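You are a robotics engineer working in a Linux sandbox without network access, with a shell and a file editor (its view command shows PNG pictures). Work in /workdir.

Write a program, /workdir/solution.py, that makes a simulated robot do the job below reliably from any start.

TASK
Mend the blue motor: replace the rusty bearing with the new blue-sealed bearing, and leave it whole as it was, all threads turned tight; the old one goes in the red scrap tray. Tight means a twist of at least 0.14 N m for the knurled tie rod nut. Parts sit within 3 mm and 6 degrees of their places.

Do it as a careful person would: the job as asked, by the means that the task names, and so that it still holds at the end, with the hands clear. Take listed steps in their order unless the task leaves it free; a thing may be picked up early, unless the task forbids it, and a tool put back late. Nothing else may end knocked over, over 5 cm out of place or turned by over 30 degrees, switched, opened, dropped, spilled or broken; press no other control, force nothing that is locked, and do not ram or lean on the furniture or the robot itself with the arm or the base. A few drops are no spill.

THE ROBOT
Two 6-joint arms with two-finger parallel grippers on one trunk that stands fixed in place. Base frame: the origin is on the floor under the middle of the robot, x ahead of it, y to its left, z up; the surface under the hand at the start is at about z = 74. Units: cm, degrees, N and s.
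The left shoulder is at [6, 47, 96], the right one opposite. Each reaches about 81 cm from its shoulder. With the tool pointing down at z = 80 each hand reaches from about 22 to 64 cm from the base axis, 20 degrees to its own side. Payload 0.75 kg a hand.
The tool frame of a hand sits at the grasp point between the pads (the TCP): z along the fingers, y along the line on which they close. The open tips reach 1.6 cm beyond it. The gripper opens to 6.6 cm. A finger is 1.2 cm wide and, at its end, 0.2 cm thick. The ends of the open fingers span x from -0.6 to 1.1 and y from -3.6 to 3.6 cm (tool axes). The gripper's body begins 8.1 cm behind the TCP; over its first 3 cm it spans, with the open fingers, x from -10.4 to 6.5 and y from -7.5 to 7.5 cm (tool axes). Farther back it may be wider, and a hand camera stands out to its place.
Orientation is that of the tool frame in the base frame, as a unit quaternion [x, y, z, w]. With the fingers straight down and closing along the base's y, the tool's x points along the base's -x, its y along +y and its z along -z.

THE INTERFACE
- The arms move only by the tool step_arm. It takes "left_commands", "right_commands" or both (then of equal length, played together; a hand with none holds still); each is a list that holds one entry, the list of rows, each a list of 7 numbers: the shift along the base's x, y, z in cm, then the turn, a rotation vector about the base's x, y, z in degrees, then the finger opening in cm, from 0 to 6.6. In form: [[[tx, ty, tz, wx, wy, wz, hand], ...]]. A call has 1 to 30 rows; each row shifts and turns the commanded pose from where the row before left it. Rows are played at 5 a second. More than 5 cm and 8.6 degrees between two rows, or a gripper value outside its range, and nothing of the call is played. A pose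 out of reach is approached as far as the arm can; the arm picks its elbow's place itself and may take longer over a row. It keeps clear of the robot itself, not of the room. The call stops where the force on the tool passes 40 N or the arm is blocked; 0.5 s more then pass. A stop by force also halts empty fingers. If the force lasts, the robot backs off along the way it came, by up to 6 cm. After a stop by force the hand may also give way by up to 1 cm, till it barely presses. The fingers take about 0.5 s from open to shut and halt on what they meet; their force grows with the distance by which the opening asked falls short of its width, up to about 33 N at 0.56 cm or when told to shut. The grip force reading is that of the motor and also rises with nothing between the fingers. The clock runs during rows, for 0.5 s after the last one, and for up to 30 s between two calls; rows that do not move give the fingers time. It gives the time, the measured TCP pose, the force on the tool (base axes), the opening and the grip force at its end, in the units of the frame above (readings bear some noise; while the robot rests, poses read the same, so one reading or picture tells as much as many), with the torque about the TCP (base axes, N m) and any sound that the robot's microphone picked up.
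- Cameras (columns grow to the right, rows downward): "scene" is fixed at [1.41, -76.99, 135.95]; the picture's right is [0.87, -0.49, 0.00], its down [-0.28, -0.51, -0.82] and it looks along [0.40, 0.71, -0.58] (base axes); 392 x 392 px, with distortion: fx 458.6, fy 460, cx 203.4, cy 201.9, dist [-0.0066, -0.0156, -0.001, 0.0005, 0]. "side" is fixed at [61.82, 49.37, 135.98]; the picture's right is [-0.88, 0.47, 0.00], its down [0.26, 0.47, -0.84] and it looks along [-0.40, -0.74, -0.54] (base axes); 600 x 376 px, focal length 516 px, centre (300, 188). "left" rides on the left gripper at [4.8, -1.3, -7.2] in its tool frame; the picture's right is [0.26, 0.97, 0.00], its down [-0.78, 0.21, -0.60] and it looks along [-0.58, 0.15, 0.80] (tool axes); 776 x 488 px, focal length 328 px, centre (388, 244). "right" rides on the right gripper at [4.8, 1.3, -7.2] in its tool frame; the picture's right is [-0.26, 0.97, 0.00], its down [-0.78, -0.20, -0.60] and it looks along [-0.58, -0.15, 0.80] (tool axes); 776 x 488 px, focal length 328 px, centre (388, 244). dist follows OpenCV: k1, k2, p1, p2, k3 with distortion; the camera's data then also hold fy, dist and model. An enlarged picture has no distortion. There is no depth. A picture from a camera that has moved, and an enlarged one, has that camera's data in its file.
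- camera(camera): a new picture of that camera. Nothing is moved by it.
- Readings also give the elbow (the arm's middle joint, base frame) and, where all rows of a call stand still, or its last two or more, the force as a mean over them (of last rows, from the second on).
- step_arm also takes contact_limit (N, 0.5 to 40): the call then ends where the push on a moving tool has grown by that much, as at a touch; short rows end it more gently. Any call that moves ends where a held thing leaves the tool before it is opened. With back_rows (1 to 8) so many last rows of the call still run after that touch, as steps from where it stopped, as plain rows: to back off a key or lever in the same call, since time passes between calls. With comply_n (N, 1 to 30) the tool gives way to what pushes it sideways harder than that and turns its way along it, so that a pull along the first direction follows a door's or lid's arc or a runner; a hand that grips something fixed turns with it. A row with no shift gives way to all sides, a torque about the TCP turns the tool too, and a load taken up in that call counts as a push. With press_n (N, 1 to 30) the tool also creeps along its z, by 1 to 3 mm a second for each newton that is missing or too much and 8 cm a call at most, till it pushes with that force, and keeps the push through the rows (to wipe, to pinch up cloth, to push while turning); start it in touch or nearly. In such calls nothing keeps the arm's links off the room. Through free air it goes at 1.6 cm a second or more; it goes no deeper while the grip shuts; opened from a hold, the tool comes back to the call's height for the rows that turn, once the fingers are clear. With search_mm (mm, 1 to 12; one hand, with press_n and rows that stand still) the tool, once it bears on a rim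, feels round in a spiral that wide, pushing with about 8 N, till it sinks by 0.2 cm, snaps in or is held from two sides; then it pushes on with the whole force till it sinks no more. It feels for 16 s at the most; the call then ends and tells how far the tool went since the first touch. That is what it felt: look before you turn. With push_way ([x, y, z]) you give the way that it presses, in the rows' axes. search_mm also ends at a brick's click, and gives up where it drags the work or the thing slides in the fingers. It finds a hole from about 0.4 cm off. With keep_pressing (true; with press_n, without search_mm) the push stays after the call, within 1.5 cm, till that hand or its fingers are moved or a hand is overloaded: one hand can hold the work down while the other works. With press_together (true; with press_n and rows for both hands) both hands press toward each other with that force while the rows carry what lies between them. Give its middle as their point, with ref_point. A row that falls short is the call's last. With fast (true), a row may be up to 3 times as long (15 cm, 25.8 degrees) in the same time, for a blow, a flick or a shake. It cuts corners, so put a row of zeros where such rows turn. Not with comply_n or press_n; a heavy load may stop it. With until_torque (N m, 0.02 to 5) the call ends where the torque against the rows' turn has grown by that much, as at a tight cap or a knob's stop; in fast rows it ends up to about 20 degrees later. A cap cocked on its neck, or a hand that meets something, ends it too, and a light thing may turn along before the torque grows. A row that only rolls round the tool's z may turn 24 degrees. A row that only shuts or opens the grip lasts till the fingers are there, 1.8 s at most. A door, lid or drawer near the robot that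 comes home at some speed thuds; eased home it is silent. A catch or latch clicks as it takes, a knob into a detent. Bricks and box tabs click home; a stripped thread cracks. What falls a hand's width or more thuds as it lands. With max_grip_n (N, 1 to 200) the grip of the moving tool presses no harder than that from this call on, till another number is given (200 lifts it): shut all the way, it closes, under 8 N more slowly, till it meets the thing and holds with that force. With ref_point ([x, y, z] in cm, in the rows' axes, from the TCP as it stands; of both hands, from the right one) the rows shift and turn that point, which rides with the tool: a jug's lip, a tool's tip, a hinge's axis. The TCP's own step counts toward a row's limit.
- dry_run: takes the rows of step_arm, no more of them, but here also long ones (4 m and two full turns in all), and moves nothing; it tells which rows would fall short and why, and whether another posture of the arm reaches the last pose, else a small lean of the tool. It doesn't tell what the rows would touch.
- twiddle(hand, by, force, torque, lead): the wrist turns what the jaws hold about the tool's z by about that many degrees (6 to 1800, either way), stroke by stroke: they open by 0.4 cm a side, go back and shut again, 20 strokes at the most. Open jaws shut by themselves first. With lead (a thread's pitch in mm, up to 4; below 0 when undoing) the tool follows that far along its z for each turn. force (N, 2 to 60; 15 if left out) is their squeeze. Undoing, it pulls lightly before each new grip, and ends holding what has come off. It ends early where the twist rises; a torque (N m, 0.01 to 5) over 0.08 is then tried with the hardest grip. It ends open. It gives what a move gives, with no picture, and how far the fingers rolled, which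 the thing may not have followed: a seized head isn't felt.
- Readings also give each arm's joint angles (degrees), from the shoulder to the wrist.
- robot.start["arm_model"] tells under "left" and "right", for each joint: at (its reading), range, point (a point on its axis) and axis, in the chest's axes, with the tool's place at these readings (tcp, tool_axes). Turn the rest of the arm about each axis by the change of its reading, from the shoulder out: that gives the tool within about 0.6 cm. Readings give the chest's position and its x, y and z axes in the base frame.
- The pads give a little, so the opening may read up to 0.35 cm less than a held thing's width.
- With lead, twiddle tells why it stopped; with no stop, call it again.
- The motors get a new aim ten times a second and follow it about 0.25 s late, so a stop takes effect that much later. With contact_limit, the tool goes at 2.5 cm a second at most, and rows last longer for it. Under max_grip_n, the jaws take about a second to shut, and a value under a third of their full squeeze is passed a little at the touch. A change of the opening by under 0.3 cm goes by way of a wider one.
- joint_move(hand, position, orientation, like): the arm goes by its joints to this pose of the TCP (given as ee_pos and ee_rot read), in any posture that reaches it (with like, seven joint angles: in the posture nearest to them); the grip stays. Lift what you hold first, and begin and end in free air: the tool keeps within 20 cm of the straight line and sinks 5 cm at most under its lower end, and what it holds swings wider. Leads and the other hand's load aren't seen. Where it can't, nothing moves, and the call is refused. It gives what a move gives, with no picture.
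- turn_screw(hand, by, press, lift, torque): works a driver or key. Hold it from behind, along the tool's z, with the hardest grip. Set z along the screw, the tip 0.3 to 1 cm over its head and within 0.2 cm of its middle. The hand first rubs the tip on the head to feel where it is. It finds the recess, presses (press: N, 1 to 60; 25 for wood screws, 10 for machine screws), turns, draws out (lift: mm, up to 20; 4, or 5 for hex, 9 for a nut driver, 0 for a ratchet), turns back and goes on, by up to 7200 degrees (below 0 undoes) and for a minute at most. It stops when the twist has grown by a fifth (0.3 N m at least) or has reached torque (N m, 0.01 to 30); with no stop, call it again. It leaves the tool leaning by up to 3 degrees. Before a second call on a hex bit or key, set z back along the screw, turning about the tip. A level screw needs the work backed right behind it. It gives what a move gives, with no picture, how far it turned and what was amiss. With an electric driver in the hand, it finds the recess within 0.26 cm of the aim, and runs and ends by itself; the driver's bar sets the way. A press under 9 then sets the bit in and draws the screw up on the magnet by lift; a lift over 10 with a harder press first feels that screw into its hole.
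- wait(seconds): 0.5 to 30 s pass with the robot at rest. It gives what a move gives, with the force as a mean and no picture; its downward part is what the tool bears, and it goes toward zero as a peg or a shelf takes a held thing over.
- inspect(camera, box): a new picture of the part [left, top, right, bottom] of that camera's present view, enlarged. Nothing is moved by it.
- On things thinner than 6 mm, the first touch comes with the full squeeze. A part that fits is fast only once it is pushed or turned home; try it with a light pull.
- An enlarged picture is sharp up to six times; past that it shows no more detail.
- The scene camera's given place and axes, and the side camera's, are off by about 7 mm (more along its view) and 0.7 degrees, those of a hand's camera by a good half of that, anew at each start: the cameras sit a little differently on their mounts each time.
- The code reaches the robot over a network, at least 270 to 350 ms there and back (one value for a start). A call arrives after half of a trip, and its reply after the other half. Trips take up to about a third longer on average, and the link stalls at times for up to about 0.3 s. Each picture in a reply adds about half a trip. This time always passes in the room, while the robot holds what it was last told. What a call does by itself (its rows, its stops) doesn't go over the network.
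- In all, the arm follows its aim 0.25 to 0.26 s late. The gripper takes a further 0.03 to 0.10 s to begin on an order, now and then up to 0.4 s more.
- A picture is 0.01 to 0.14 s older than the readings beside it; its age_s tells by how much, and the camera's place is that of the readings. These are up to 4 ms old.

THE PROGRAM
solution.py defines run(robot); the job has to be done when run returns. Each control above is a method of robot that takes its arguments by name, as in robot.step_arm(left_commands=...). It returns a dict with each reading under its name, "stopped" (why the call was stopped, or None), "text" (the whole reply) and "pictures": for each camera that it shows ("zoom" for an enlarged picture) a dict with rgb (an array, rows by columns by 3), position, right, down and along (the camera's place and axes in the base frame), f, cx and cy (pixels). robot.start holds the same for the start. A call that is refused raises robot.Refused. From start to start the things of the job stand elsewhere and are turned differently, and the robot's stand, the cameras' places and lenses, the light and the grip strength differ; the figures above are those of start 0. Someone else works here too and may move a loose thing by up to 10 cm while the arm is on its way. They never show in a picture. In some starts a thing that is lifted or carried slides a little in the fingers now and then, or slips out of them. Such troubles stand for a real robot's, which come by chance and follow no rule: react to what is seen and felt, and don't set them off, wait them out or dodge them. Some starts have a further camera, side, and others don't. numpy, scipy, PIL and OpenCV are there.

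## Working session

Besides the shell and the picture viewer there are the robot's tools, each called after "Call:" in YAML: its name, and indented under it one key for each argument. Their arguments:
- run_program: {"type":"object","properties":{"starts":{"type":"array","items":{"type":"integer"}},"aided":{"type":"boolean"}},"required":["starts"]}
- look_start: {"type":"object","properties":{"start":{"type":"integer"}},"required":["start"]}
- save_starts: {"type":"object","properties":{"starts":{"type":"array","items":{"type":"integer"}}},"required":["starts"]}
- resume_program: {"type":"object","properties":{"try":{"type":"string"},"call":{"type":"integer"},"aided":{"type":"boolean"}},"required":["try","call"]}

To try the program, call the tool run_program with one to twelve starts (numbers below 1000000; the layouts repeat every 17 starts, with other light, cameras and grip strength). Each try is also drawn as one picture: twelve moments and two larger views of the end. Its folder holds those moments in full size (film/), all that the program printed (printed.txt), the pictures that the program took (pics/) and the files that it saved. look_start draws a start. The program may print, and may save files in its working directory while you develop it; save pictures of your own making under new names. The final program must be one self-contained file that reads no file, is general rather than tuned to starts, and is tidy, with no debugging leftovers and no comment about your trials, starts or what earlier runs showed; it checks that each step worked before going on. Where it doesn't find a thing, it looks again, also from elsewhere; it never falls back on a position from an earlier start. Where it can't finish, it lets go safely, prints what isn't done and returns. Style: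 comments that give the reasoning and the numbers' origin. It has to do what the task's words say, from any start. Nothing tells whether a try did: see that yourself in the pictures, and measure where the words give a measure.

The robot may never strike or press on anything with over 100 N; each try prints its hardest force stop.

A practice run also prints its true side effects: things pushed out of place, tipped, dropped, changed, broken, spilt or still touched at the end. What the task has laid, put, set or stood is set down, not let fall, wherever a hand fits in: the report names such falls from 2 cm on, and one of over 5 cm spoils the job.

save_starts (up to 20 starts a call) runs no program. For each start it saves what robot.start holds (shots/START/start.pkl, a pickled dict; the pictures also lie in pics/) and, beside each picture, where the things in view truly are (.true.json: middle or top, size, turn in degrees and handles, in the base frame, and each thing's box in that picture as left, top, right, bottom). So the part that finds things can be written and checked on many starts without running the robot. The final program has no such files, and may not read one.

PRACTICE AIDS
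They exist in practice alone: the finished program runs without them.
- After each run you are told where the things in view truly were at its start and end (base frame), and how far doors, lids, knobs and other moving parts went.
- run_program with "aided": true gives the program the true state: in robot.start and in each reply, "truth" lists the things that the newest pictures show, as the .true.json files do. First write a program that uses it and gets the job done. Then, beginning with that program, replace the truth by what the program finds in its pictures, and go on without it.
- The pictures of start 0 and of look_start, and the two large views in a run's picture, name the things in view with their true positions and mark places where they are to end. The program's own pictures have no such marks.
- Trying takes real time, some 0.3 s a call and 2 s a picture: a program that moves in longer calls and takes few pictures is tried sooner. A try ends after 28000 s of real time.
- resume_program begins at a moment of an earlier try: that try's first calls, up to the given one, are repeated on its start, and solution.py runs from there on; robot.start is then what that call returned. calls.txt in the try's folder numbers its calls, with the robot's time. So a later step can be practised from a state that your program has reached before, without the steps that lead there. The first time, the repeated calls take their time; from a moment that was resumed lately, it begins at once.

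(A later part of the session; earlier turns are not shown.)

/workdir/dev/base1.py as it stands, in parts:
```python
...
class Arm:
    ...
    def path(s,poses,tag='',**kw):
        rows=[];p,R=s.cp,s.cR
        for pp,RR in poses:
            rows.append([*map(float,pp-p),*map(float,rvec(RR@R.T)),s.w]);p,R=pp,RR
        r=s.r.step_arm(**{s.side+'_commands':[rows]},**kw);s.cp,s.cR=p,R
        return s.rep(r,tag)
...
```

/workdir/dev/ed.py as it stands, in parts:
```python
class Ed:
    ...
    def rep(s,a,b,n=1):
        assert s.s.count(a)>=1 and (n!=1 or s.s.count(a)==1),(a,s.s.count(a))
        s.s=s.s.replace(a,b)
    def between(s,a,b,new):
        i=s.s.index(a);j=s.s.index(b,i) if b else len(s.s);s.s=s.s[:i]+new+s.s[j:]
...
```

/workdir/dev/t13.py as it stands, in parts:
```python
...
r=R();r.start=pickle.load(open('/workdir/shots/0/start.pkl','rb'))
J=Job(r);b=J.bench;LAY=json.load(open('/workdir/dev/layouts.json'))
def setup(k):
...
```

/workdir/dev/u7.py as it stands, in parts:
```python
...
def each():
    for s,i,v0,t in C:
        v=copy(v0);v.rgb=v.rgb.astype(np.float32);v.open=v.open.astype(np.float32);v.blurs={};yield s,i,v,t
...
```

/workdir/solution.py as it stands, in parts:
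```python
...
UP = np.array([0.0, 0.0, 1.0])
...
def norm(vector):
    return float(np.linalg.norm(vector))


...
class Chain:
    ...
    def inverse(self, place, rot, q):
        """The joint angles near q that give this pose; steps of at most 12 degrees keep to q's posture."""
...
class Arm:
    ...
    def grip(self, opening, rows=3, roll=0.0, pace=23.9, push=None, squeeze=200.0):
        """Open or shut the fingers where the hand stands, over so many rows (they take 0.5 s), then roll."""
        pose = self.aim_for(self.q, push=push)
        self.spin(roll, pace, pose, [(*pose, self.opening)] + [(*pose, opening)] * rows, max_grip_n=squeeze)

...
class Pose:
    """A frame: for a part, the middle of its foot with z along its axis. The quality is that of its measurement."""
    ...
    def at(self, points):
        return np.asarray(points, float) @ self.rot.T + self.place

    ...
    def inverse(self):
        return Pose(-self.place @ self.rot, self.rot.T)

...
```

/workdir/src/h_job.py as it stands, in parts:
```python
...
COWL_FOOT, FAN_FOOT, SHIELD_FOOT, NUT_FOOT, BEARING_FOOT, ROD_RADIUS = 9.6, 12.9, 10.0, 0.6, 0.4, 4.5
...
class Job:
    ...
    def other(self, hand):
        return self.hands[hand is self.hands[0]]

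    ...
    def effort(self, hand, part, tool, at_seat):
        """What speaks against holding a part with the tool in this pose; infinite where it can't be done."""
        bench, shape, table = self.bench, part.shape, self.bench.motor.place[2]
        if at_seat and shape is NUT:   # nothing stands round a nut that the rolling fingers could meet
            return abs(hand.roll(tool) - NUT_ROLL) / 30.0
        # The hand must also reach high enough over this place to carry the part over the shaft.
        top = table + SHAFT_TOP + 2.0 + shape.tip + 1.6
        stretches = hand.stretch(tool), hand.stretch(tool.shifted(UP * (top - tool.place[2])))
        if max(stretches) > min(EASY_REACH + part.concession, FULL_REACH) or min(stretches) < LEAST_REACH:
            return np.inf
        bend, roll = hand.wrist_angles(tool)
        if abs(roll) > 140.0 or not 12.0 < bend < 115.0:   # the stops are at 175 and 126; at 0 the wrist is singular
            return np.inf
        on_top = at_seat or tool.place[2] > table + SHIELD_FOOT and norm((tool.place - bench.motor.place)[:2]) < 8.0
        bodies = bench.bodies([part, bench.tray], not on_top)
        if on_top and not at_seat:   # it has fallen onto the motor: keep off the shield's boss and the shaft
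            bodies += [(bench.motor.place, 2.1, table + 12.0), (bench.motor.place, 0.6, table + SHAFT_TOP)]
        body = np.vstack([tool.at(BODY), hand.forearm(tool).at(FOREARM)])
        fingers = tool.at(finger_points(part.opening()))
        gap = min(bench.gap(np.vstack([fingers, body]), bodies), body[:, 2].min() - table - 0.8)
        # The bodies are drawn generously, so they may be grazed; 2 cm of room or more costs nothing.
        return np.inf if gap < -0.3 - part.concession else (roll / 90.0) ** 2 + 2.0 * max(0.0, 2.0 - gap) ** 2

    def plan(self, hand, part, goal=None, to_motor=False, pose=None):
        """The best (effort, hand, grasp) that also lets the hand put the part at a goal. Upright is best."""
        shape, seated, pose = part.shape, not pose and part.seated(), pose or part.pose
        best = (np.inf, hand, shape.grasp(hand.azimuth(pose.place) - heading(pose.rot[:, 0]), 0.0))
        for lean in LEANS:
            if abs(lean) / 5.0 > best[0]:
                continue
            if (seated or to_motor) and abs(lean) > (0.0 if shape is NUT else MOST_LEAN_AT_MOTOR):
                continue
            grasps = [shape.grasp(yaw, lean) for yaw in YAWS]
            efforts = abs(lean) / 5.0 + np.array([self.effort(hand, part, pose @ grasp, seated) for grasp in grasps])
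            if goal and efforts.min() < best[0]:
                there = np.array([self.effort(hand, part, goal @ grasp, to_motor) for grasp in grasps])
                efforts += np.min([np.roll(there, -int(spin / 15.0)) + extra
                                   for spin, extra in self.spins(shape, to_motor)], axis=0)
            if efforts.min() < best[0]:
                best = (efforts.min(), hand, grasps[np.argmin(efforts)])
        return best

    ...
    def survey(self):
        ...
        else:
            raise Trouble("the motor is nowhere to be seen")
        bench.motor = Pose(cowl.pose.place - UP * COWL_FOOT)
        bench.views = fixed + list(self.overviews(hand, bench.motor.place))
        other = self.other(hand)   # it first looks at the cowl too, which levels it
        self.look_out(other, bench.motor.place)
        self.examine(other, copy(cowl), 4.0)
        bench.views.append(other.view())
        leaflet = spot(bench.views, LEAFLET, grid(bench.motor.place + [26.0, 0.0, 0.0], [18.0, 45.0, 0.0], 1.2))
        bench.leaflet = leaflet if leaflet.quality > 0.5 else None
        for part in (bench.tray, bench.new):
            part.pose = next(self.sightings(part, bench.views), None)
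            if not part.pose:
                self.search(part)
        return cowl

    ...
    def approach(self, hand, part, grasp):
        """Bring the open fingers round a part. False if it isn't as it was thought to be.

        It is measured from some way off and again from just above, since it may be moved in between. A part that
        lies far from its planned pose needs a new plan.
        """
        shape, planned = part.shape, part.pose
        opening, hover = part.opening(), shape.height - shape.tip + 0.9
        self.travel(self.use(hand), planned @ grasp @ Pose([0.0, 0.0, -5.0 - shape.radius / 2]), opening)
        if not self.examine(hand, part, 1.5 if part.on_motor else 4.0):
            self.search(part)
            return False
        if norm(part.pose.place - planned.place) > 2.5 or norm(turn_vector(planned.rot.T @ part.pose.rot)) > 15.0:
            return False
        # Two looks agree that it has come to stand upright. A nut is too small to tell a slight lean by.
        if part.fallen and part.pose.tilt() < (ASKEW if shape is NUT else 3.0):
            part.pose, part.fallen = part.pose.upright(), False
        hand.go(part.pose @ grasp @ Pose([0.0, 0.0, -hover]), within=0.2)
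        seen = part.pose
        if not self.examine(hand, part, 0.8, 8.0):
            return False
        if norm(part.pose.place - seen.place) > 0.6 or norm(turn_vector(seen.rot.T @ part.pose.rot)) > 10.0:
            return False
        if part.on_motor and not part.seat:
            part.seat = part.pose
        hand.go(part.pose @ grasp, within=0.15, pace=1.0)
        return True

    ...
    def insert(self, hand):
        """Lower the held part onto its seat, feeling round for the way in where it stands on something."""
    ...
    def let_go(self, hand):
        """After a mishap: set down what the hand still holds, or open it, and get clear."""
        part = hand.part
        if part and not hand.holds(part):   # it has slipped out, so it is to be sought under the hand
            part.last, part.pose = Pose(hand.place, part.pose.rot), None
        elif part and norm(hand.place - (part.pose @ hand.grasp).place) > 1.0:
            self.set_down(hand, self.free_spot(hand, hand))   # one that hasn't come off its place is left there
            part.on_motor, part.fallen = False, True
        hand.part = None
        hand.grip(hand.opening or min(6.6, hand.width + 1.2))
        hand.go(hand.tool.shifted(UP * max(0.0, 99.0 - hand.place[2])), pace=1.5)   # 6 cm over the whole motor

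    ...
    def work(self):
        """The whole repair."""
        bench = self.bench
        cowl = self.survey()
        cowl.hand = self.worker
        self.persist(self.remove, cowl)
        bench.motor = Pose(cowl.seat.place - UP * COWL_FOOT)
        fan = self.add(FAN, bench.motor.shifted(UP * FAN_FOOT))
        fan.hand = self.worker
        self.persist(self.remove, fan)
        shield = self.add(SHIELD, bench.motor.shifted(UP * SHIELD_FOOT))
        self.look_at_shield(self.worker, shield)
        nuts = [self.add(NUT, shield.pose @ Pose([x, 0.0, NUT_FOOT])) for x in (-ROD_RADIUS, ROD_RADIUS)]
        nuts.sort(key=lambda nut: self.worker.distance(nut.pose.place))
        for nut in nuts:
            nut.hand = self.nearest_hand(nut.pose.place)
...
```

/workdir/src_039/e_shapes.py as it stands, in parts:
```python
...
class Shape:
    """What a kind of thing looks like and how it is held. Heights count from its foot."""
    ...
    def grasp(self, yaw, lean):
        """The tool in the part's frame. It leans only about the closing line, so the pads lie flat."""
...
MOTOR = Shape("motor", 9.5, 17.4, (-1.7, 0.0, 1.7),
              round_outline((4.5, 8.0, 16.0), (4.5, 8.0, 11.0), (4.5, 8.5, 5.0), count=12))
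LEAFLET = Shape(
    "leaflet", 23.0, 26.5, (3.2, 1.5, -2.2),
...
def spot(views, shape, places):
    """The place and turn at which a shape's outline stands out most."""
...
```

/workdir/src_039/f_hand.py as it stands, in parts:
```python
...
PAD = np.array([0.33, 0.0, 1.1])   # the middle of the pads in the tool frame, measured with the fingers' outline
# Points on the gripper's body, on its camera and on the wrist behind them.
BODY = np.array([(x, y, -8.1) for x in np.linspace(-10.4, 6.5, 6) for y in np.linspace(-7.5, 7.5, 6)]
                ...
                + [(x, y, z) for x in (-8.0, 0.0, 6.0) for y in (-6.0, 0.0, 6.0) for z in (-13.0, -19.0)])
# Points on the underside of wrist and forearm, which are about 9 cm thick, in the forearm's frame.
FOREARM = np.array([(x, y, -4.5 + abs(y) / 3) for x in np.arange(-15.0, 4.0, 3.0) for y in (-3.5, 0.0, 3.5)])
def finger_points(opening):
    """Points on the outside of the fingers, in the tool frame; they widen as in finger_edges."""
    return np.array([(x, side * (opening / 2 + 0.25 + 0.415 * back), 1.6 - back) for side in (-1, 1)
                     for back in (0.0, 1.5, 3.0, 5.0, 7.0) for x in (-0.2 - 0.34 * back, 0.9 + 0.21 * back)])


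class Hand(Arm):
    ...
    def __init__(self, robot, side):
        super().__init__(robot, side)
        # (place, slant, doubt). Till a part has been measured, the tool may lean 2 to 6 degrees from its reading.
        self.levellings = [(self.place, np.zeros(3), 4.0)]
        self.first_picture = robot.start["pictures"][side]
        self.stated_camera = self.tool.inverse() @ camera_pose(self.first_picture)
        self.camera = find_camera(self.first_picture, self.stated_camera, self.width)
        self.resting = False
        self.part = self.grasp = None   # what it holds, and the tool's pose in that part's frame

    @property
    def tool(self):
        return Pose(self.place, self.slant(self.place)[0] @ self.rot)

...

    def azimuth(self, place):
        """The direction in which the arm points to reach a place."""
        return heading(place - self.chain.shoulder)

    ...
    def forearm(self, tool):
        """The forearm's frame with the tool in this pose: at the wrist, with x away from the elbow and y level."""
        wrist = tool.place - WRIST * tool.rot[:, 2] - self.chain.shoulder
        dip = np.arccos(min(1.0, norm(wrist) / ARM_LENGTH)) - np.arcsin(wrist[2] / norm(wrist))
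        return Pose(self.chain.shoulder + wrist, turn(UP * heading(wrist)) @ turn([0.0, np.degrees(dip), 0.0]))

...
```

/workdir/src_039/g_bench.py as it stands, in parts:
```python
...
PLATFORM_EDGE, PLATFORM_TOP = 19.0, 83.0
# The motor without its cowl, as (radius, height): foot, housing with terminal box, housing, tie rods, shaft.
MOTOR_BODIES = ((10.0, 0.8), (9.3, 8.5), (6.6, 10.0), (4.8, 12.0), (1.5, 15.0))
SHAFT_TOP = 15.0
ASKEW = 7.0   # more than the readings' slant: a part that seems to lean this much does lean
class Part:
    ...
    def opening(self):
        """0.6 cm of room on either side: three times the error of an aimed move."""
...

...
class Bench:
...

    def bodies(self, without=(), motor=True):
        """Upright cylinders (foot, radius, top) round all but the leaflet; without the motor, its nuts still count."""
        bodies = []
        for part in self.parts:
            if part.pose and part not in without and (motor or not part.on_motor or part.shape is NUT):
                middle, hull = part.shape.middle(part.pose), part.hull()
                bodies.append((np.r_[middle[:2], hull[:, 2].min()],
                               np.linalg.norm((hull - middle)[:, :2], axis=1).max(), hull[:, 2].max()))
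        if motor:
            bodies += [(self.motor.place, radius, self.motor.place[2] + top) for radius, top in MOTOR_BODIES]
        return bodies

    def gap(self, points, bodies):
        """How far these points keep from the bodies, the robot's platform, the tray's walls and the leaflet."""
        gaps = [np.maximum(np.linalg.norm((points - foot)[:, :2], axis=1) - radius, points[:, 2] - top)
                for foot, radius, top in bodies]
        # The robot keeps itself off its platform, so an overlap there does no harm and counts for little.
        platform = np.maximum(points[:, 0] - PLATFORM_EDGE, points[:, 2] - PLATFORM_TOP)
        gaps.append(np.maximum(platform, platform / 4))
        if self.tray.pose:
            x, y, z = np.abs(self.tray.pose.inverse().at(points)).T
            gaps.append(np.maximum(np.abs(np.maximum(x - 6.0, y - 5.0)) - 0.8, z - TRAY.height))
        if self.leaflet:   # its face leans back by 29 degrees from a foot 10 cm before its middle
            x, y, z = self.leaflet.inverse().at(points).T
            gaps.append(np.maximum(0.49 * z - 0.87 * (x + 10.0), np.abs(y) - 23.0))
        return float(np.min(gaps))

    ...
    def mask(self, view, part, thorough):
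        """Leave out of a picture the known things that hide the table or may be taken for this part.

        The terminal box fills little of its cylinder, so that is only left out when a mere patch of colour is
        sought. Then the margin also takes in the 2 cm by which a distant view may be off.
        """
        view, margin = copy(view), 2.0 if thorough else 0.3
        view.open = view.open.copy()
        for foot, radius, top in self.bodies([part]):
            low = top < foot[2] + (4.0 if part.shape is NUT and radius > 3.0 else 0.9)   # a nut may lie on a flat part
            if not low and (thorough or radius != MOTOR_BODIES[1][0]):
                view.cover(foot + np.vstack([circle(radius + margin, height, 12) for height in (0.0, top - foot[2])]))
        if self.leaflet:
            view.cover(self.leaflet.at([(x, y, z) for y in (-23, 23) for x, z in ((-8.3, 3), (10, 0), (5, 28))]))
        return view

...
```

```bash
cd /workdir && cat > /tmp/e.py <<'EOF'
import sys;sys.path.insert(0,'/workdir/dev')
from ed import Ed
with Ed('src/f_hand.py') as e:
    e.between('''# Points on the gripper's body, on its camera''','''# Points on the underside of wrist''','''# Points on the gripper's body: the fingers' rail, the housing on one side of it, the camera on the other, and the
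# wrist. Their sizes are measured in the fixed cameras' pictures; the corners of the described span are empty.
BODY = np.vstack([list(product((-2.6, 0.0, 2.6), np.linspace(-7.5, 7.5, 7), (-7.0, -9.8))),
                  list(product((-11.0, -8.5, -6.0), (-2.5, 0.0, 2.5), (-8.5, -13.0))),
                  list(product((4.3, 6.5), (-2.5, 0.0, 2.5), (-6.6, -9.0))),
                  list(product((-3.2, 3.2), (-3.2, 0.0, 3.2), (-13.0, -16.0, -19.0)))])
BACK_OFF = 5.0   # the tool comes to a part along its z, from at least this far behind
''')
    e.rep('''        self.resting = False
        self.part = self.grasp''','''        self.resting = False
        self.mishaps = []               # poses of the empty tool in which something went wrong
        self.part = self.grasp''')
    e.rep('''    def azimuth(self, place):''','''    def mishaps_near(self, tool):
        """How often something went wrong within 7 cm and 25 degrees of this pose."""
        trace = 1.0 + 2.0 * np.cos(np.radians(25.0))
        return sum(norm(tool.place - each.place) < 7.0 and np.sum(tool.rot * each.rot) > trace for each in self.mishaps)

    def azimuth(self, place):''')
with Ed('src/e_shapes.py') as e:
    e.rep('''LEAFLET = Shape(''','''# The motor's terminal box tells its turn: there is blue on that side of the housing, and none on the opposite one.
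BOX_POINTS = np.array(list(product([8.0], (-2.7, 0.0, 2.7), (4.0, 6.0, 7.8))))
TERMINAL_BOX = replace(MOTOR, outline=(BOX_POINTS, BOX_POINTS * [-1.0, -1.0, 1.0]), spins=tuple(range(0, 360, 4)))
LEAFLET = Shape(''')
with Ed('src/g_bench.py') as e:
    e.between('''# The motor without its cowl''','''SHAFT_TOP =''','''# The motor without its cowl. Housing, tie rods and shaft are cylinders (radius, height). Foot, terminal box and
# cable gland are blocks (two opposite corners, with x toward the box); where it needn't be close, cylinders hold them.
MOTOR_BODIES = ((6.6, 10.0), (4.8, 12.0), (1.5, 15.0))
MOTOR_BLOCKS = np.array([[(-7.2, -7.2, -9.0), (7.2, 7.2, 0.7)], [(5.0, -3.6, 0.0), (9.1, 3.6, 8.5)],
                         [(6.0, -5.5, 0.0), (8.4, 0.0, 6.8)]])
ROUND_FOOT, ROUND_BOX = (10.0, 0.8), (9.3, 8.5)
''')
    e.rep('''    def bodies(self, without=(), motor=True):''','''    def bodies(self, without=(), motor=(ROUND_FOOT, ROUND_BOX, *MOTOR_BODIES)):''')
    e.rep('''        if motor:
            bodies += [(self.motor.place, radius, self.motor.place[2] + top) for radius, top in MOTOR_BODIES]
        return bodies
''','''        return bodies + [(self.motor.place, radius, self.motor.place[2] + top) for radius, top in motor]
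''')
    e.rep('''        """How far these points keep from the bodies, the robot's platform, the tray's walls and the leaflet."""
''','''        """How far these points keep from the bodies, the motor's blocks, the platform, the tray and the leaflet."""
''')
    e.rep('''        # The robot keeps itself off its platform, so''','''        local = self.motor.inverse().at(points)
        gaps += [np.maximum(low - local, local - high).max(axis=1) for low, high in MOTOR_BLOCKS]
        # The robot keeps itself off its platform, so''')
    e.rep("radius != MOTOR_BODIES[1][0]","radius != ROUND_BOX[0]")
with Ed('src/h_job.py') as e:
    e.rep("bench.bodies([part, bench.tray], not on_top)","bench.bodies([part, bench.tray], () if on_top else MOTOR_BODIES)")
    e.between('''        body = np.vstack([tool.at(BODY)''','''    def plan(''','''        body = np.vstack([tool.at(BODY), hand.forearm(tool).at(FOREARM)])
        points = np.vstack([body, tool.at(finger_points(part.opening()))])
        gap = bench.gap(np.vstack([points, points - BACK_OFF * tool.rot[:, 2]]), bodies)
        gap = min(gap, body[:, 2].min() - table - 0.8)
        if gap < -0.2 - part.concession:   # the bodies are drawn 0.2 cm too large
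            return np.inf
        # 2 cm of room or more costs nothing. A pose that has gone wrong before is only used where there is no other.
        return (roll / 90.0) ** 2 + 2.0 * max(0.0, 2.0 - gap) ** 2 + 20.0 * hand.mishaps_near(tool)

''')
    e.rep("Pose([0.0, 0.0, -5.0 - shape.radius / 2]), opening)","Pose(-UP * (BACK_OFF + shape.radius / 2)), opening)")
    e.rep('''        leaflet = spot(bench.views, LEAFLET''','''        bench.motor = spot(bench.views, TERMINAL_BOX, bench.motor.place[None])
        leaflet = spot(bench.views, LEAFLET''')
    e.rep('''        bench.motor = Pose(cowl.seat.place - UP * COWL_FOOT)
''','''        bench.motor = Pose(cowl.seat.place - UP * COWL_FOOT, bench.motor.rot)
''')
    e.rep('''            part.last, part.pose = Pose(hand.place, part.pose.rot), None
''','''            part.last, part.pose = Pose(hand.place, (hand.tool @ hand.grasp.inverse()).rot), None
''')
    e.rep('''        hand.part = None
        hand.grip(hand.opening or''','''        elif not part:
            hand.mishaps.append(hand.tool)
        hand.part = None
        hand.grip(hand.opening or''')
EOF
python3 /tmp/e.py && python3 dev/build.py clean && awk 'length>120' solution.py; cp solution.py /tmp/sol_new.py; sed -i "s/    if hasattr(b,'box'):.*/    b.motor=Pose(b.motor.place)/" dev/t13.py; (timeout 560 python3 dev/t13.py /tmp/sol_new.py 68 nut > /tmp/o1.txt) & (timeout 560 python3 dev/t13.py /tmp/sol_new.py 68 bearing > /tmp/o2.txt); wait; cat /tmp/o1.txt | tail -32; tail -22 /tmp/o2.txt
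```

```text
1858 lines
2 [8.6 3.1] 0.0 l lean21 {'box': -1.1}
5 [ 9.1 -4.7] 1.0 r lean36 {'housing': -0.8}
8 [-8.7  5.8] 0.0 r lean29 {'plat': -0.6}
14 [-9.8 -6.4] 0.0 l lean18 {'plat': -1.0}
15 [5.9 5.1] 0.5 l lean49 {'housing': -0.6}
3 [9.2 0.7] 1.5 l lean30 {'box': -0.8, 'housing': -0.9}
5 [-8.8  3.1] 0.0 l lean21 {'plat': -0.6}
6 [ 7.8 -1.9] 1.5 l lean51 {'box': -1.9, 'housing': -1.6, 'leaf': -0.3}
11 [10.8 -1.7] 1.0 l lean28 {'box': -0.3, 'housing': -0.7}
3 [ 9.  -1.6] 1.5 r lean36 {'box': -1.5, 'housing': -1.4}
11 [ 9.4 -1.6] 1.5 l lean41 {'box': -1.7, 'housing': -1.3}
12 [ 8.3 -2.3] 1.5 l lean50 {'box': -1.6, 'housing': -0.5}
14 [ 9.  -0.7] 1.5 l lean15 {'box': -1.9, 'housing': -1.1}
1 [10.2 -4. ] 1.5 l lean47 {'box': -1.6}
7 [9.3 1.3] 0.5 l lean12 {'box': -0.5, 'housing': -0.6}
16 [ 9. -5.] none
[('c0.0', 54), ('c0.5', 4), ('c1.0', 2), ('c1.5', 7), ('hit', 15), ('none', 1), ('ok', 52)] 0.3 s each
5 [ 9.1 -4.7] 0.5 r lean36 {'plate': -0.3}
14 [-9.8  3.1] 0.0 l lean16 {'plat': -0.4}
15 [-12.7  -0.3] 0.0 r lean0 {'plat': -0.7}
1 [9.2 0.7] 1.0 l lean8 {'box': -1.7}
11 [11.1 -2.8] 1.5 r lean42 {'box': -1.0, 'housing': -1.5}
12 [ 9.  -1.6] 1.0 r lean42 {'plate': -0.4, 'box': -0.8, 'housing': -0.9}
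3 [ 9.4 -1.6] 1.5 r lean36 {'box': -1.2, 'housing': -1.2}
5 [ 9.  -0.7] 1.5 l lean12 {'box': -1.3}
13 [9.3 1.3] 0.5 l lean12 {'box': -1.3}
14 [-9.  -1.3] 0.0 l lean20 {'plat': -0.7}
4 [ 9. -5.] none
5 [-9.  -2.6] 0.0 r lean20 {'plat': -0.5}
7 [11.3 -3.4] 1.0 l lean4 {'box': -0.7, 'housing': -0.7}
15 [-10.9  -3.1] 0.0 r lean12 {'plat': -0.7}
[('c0.0', 56), ('c0.5', 5), ('c1.0', 3), ('c1.5', 3), ('hit', 13), ('none', 1), ('ok', 54)] 0.2 s each
```

```bash
cd /workdir && cat dev/plat.py; ls -d runs/0[12]*_start0 | tr '\n' ' '; grep -l "dry_run" runs/*/calls.txt | head
```

```text
def _work(self):
    s=_S[0];out=[]
    for h in self.hands:self.rest(h)
    k=int(abs(self.hands[0].camera.place[0])*1e5);rng=np.random.default_rng(k)
    hand=self.hands[1]
    t=hand.upright(np.array([30.,-10,100]));hand.jump(t.place,t.rot)
    for i in range(260):
        p=np.array([rng.uniform(14,27),rng.uniform(-20,5),rng.choice([75.8,75.8,77.,80,84])]);roll=rng.uniform(-130,130);lean=rng.choice([0,0,8,16,25,36,-8,-16,-25]);op=rng.choice([3.3,4.2,5.3])
        rot=leaning(hand.azimuth(p)+roll,lean);tool=Pose(p,rot)
        b,r=hand.wrist_angles(tool)
        if not(28<hand.stretch(tool)<58 and abs(r)<140 and 12<b<115):continue
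        a,ar=hand.aim
        rows=[[*(p*[1,1,0]+[0,0,100]-a),*turn_vector(rot@ar.T),op],[0,0,p[2]-100,0,0,0,op]]
        try:r=s._r.dry_run(right_commands=[[[round(float(v),2) for v in row] for row in rows]]);txt=r['text']
        except Exception as e:txt='EXC '+str(e)
        out.append((p,rot,op,txt))
    pickle.dump(out,open('plat.pkl','wb'))
    for h in self.hands:h.resting=True
Job.work=_work
runs/020_start0 runs/021_start0 runs/022_start0 runs/023_start0 runs/028_start68/calls.txt
runs/028_start73/calls.txt
runs/028_start76/calls.txt
```

```bash
cd /workdir && ls && wc -l src/*.py && cat dev/mode.txt && diff <(cat src_039/*.py) <(cat src/*.py)
```

```text
dev
pics
runs
shots
solution.py
solution_039.py.bak
src
src_021
src_022
src_024
src_025
src_028
src_029
src_030
src_031a
src_033
src_036
src_038
src_039
start0
    57 src/a_head.py
   182 src/b_arm.py
   128 src/c_view.py
   151 src/d_fit.py
   262 src/e_shapes.py
   130 src/f_hand.py
   127 src/g_bench.py
   806 src/h_job.py
  1843 total
649a650,652
> # The motor's terminal box tells its turn: there is blue on that side of the housing, and none on the opposite one.
> BOX_POINTS = np.array(list(product([8.0], (-2.7, 0.0, 2.7), (4.0, 6.0, 7.8))))
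> TERMINAL_BOX = replace(MOTOR, outline=(BOX_POINTS, BOX_POINTS * [-1.0, -1.0, 1.0]), spins=tuple(range(0, 360, 4)))
784,787c787,793
< # Points on the gripper's body, on its camera and on the wrist behind them.
< BODY = np.array([(x, y, -8.1) for x in np.linspace(-10.4, 6.5, 6) for y in np.linspace(-7.5, 7.5, 6)]
<                 + [(x, y, -6.3) for x in (3.5, 6.5) for y in (-3.5, 0.0, 3.5)]
<                 + [(x, y, z) for x in (-8.0, 0.0, 6.0) for y in (-6.0, 0.0, 6.0) for z in (-13.0, -19.0)])
---
> # Points on the gripper's body: the fingers' rail, the housing on one side of it, the camera on the other, and the
> # wrist. Their sizes are measured in the fixed cameras' pictures; the corners of the described span are empty.
> BODY = np.vstack([list(product((-2.6, 0.0, 2.6), np.linspace(-7.5, 7.5, 7), (-7.0, -9.8))),
>                   list(product((-11.0, -8.5, -6.0), (-2.5, 0.0, 2.5), (-8.5, -13.0))),
>                   list(product((4.3, 6.5), (-2.5, 0.0, 2.5), (-6.6, -9.0))),
>                   list(product((-3.2, 3.2), (-3.2, 0.0, 3.2), (-13.0, -16.0, -19.0)))])
> BACK_OFF = 5.0   # the tool comes to a part along its z, from at least this far behind
808a815
>         self.mishaps = []               # poses of the empty tool in which something went wrong
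826a834,838
>     def mishaps_near(self, tool):
>         """How often something went wrong within 7 cm and 25 degrees of this pose."""
>         trace = 1.0 + 2.0 * np.cos(np.radians(25.0))
>         return sum(norm(tool.place - each.place) < 7.0 and np.sum(tool.rot * each.rot) > trace for each in self.mishaps)
> 
904,905c916,921
< # The motor without its cowl, as (radius, height): foot, housing with terminal box, housing, tie rods, shaft.
< MOTOR_BODIES = ((10.0, 0.8), (9.3, 8.5), (6.6, 10.0), (4.8, 12.0), (1.5, 15.0))
---
> # The motor without its cowl. Housing, tie rods and shaft are cylinders (radius, height). Foot, terminal box and
> # cable gland are blocks (two opposite corners, with x toward the box); where it needn't be close, cylinders hold them.
> MOTOR_BODIES = ((6.6, 10.0), (4.8, 12.0), (1.5, 15.0))
> MOTOR_BLOCKS = np.array([[(-7.2, -7.2, -9.0), (7.2, 7.2, 0.7)], [(5.0, -3.6, 0.0), (9.1, 3.6, 8.5)],
>                          [(6.0, -5.5, 0.0), (8.4, 0.0, 6.8)]])
> ROUND_FOOT, ROUND_BOX = (10.0, 0.8), (9.3, 8.5)
955c971
<     def bodies(self, without=(), motor=True):
---
>     def bodies(self, without=(), motor=(ROUND_FOOT, ROUND_BOX, *MOTOR_BODIES)):
963,965c979
<         if motor:
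<             bodies += [(self.motor.place, radius, self.motor.place[2] + top) for radius, top in MOTOR_BODIES]
<         return bodies
---
>         return bodies + [(self.motor.place, radius, self.motor.place[2] + top) for radius, top in motor]
968c982
<         """How far these points keep from the bodies, the robot's platform, the tray's walls and the leaflet."""
---
>         """How far these points keep from the bodies, the motor's blocks, the platform, the tray and the leaflet."""
970a985,986
>         local = self.motor.inverse().at(points)
>         gaps += [np.maximum(low - local, local - high).max(axis=1) for low, high in MOTOR_BLOCKS]
1004c1020
<             if not low and (thorough or radius != MOTOR_BODIES[1][0]):
---
>             if not low and (thorough or radius != ROUND_BOX[0]):
1142c1158
<         bodies = bench.bodies([part, bench.tray], not on_top)
---
>         bodies = bench.bodies([part, bench.tray], () if on_top else MOTOR_BODIES)
1146,1149c1162,1168
<         fingers = tool.at(finger_points(part.opening()))
<         gap = min(bench.gap(np.vstack([fingers, body]), bodies), body[:, 2].min() - table - 0.8)
<         # The bodies are drawn generously, so they may be grazed; 2 cm of room or more costs nothing.
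<         return np.inf if gap < -0.3 - part.concession else (roll / 90.0) ** 2 + 2.0 * max(0.0, 2.0 - gap) ** 2
---
>         points = np.vstack([body, tool.at(finger_points(part.opening()))])
>         gap = bench.gap(np.vstack([points, points - BACK_OFF * tool.rot[:, 2]]), bodies)
>         gap = min(gap, body[:, 2].min() - table - 0.8)
>         if gap < -0.2 - part.concession:   # the bodies are drawn 0.2 cm too large
>             return np.inf
>         # 2 cm of room or more costs nothing. A pose that has gone wrong before is only used where there is no other.
>         return (roll / 90.0) ** 2 + 2.0 * max(0.0, 2.0 - gap) ** 2 + 20.0 * hand.mishaps_near(tool)
1366a1386
>         bench.motor = spot(bench.views, TERMINAL_BOX, bench.motor.place[None])
1391c1411
<         self.travel(self.use(hand), planned @ grasp @ Pose([0.0, 0.0, -5.0 - shape.radius / 2]), opening)
---
>         self.travel(self.use(hand), planned @ grasp @ Pose(-UP * (BACK_OFF + shape.radius / 2)), opening)
1739c1759
<             part.last, part.pose = Pose(hand.place, part.pose.rot), None
---
>             part.last, part.pose = Pose(hand.place, (hand.tool @ hand.grasp.inverse()).rot), None
1742a1763,1764
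>         elif not part:
>             hand.mishaps.append(hand.tool)
1776c1798
<         bench.motor = Pose(cowl.seat.place - UP * COWL_FOOT)
---
>         bench.motor = Pose(cowl.seat.place - UP * COWL_FOOT, bench.motor.rot)
```

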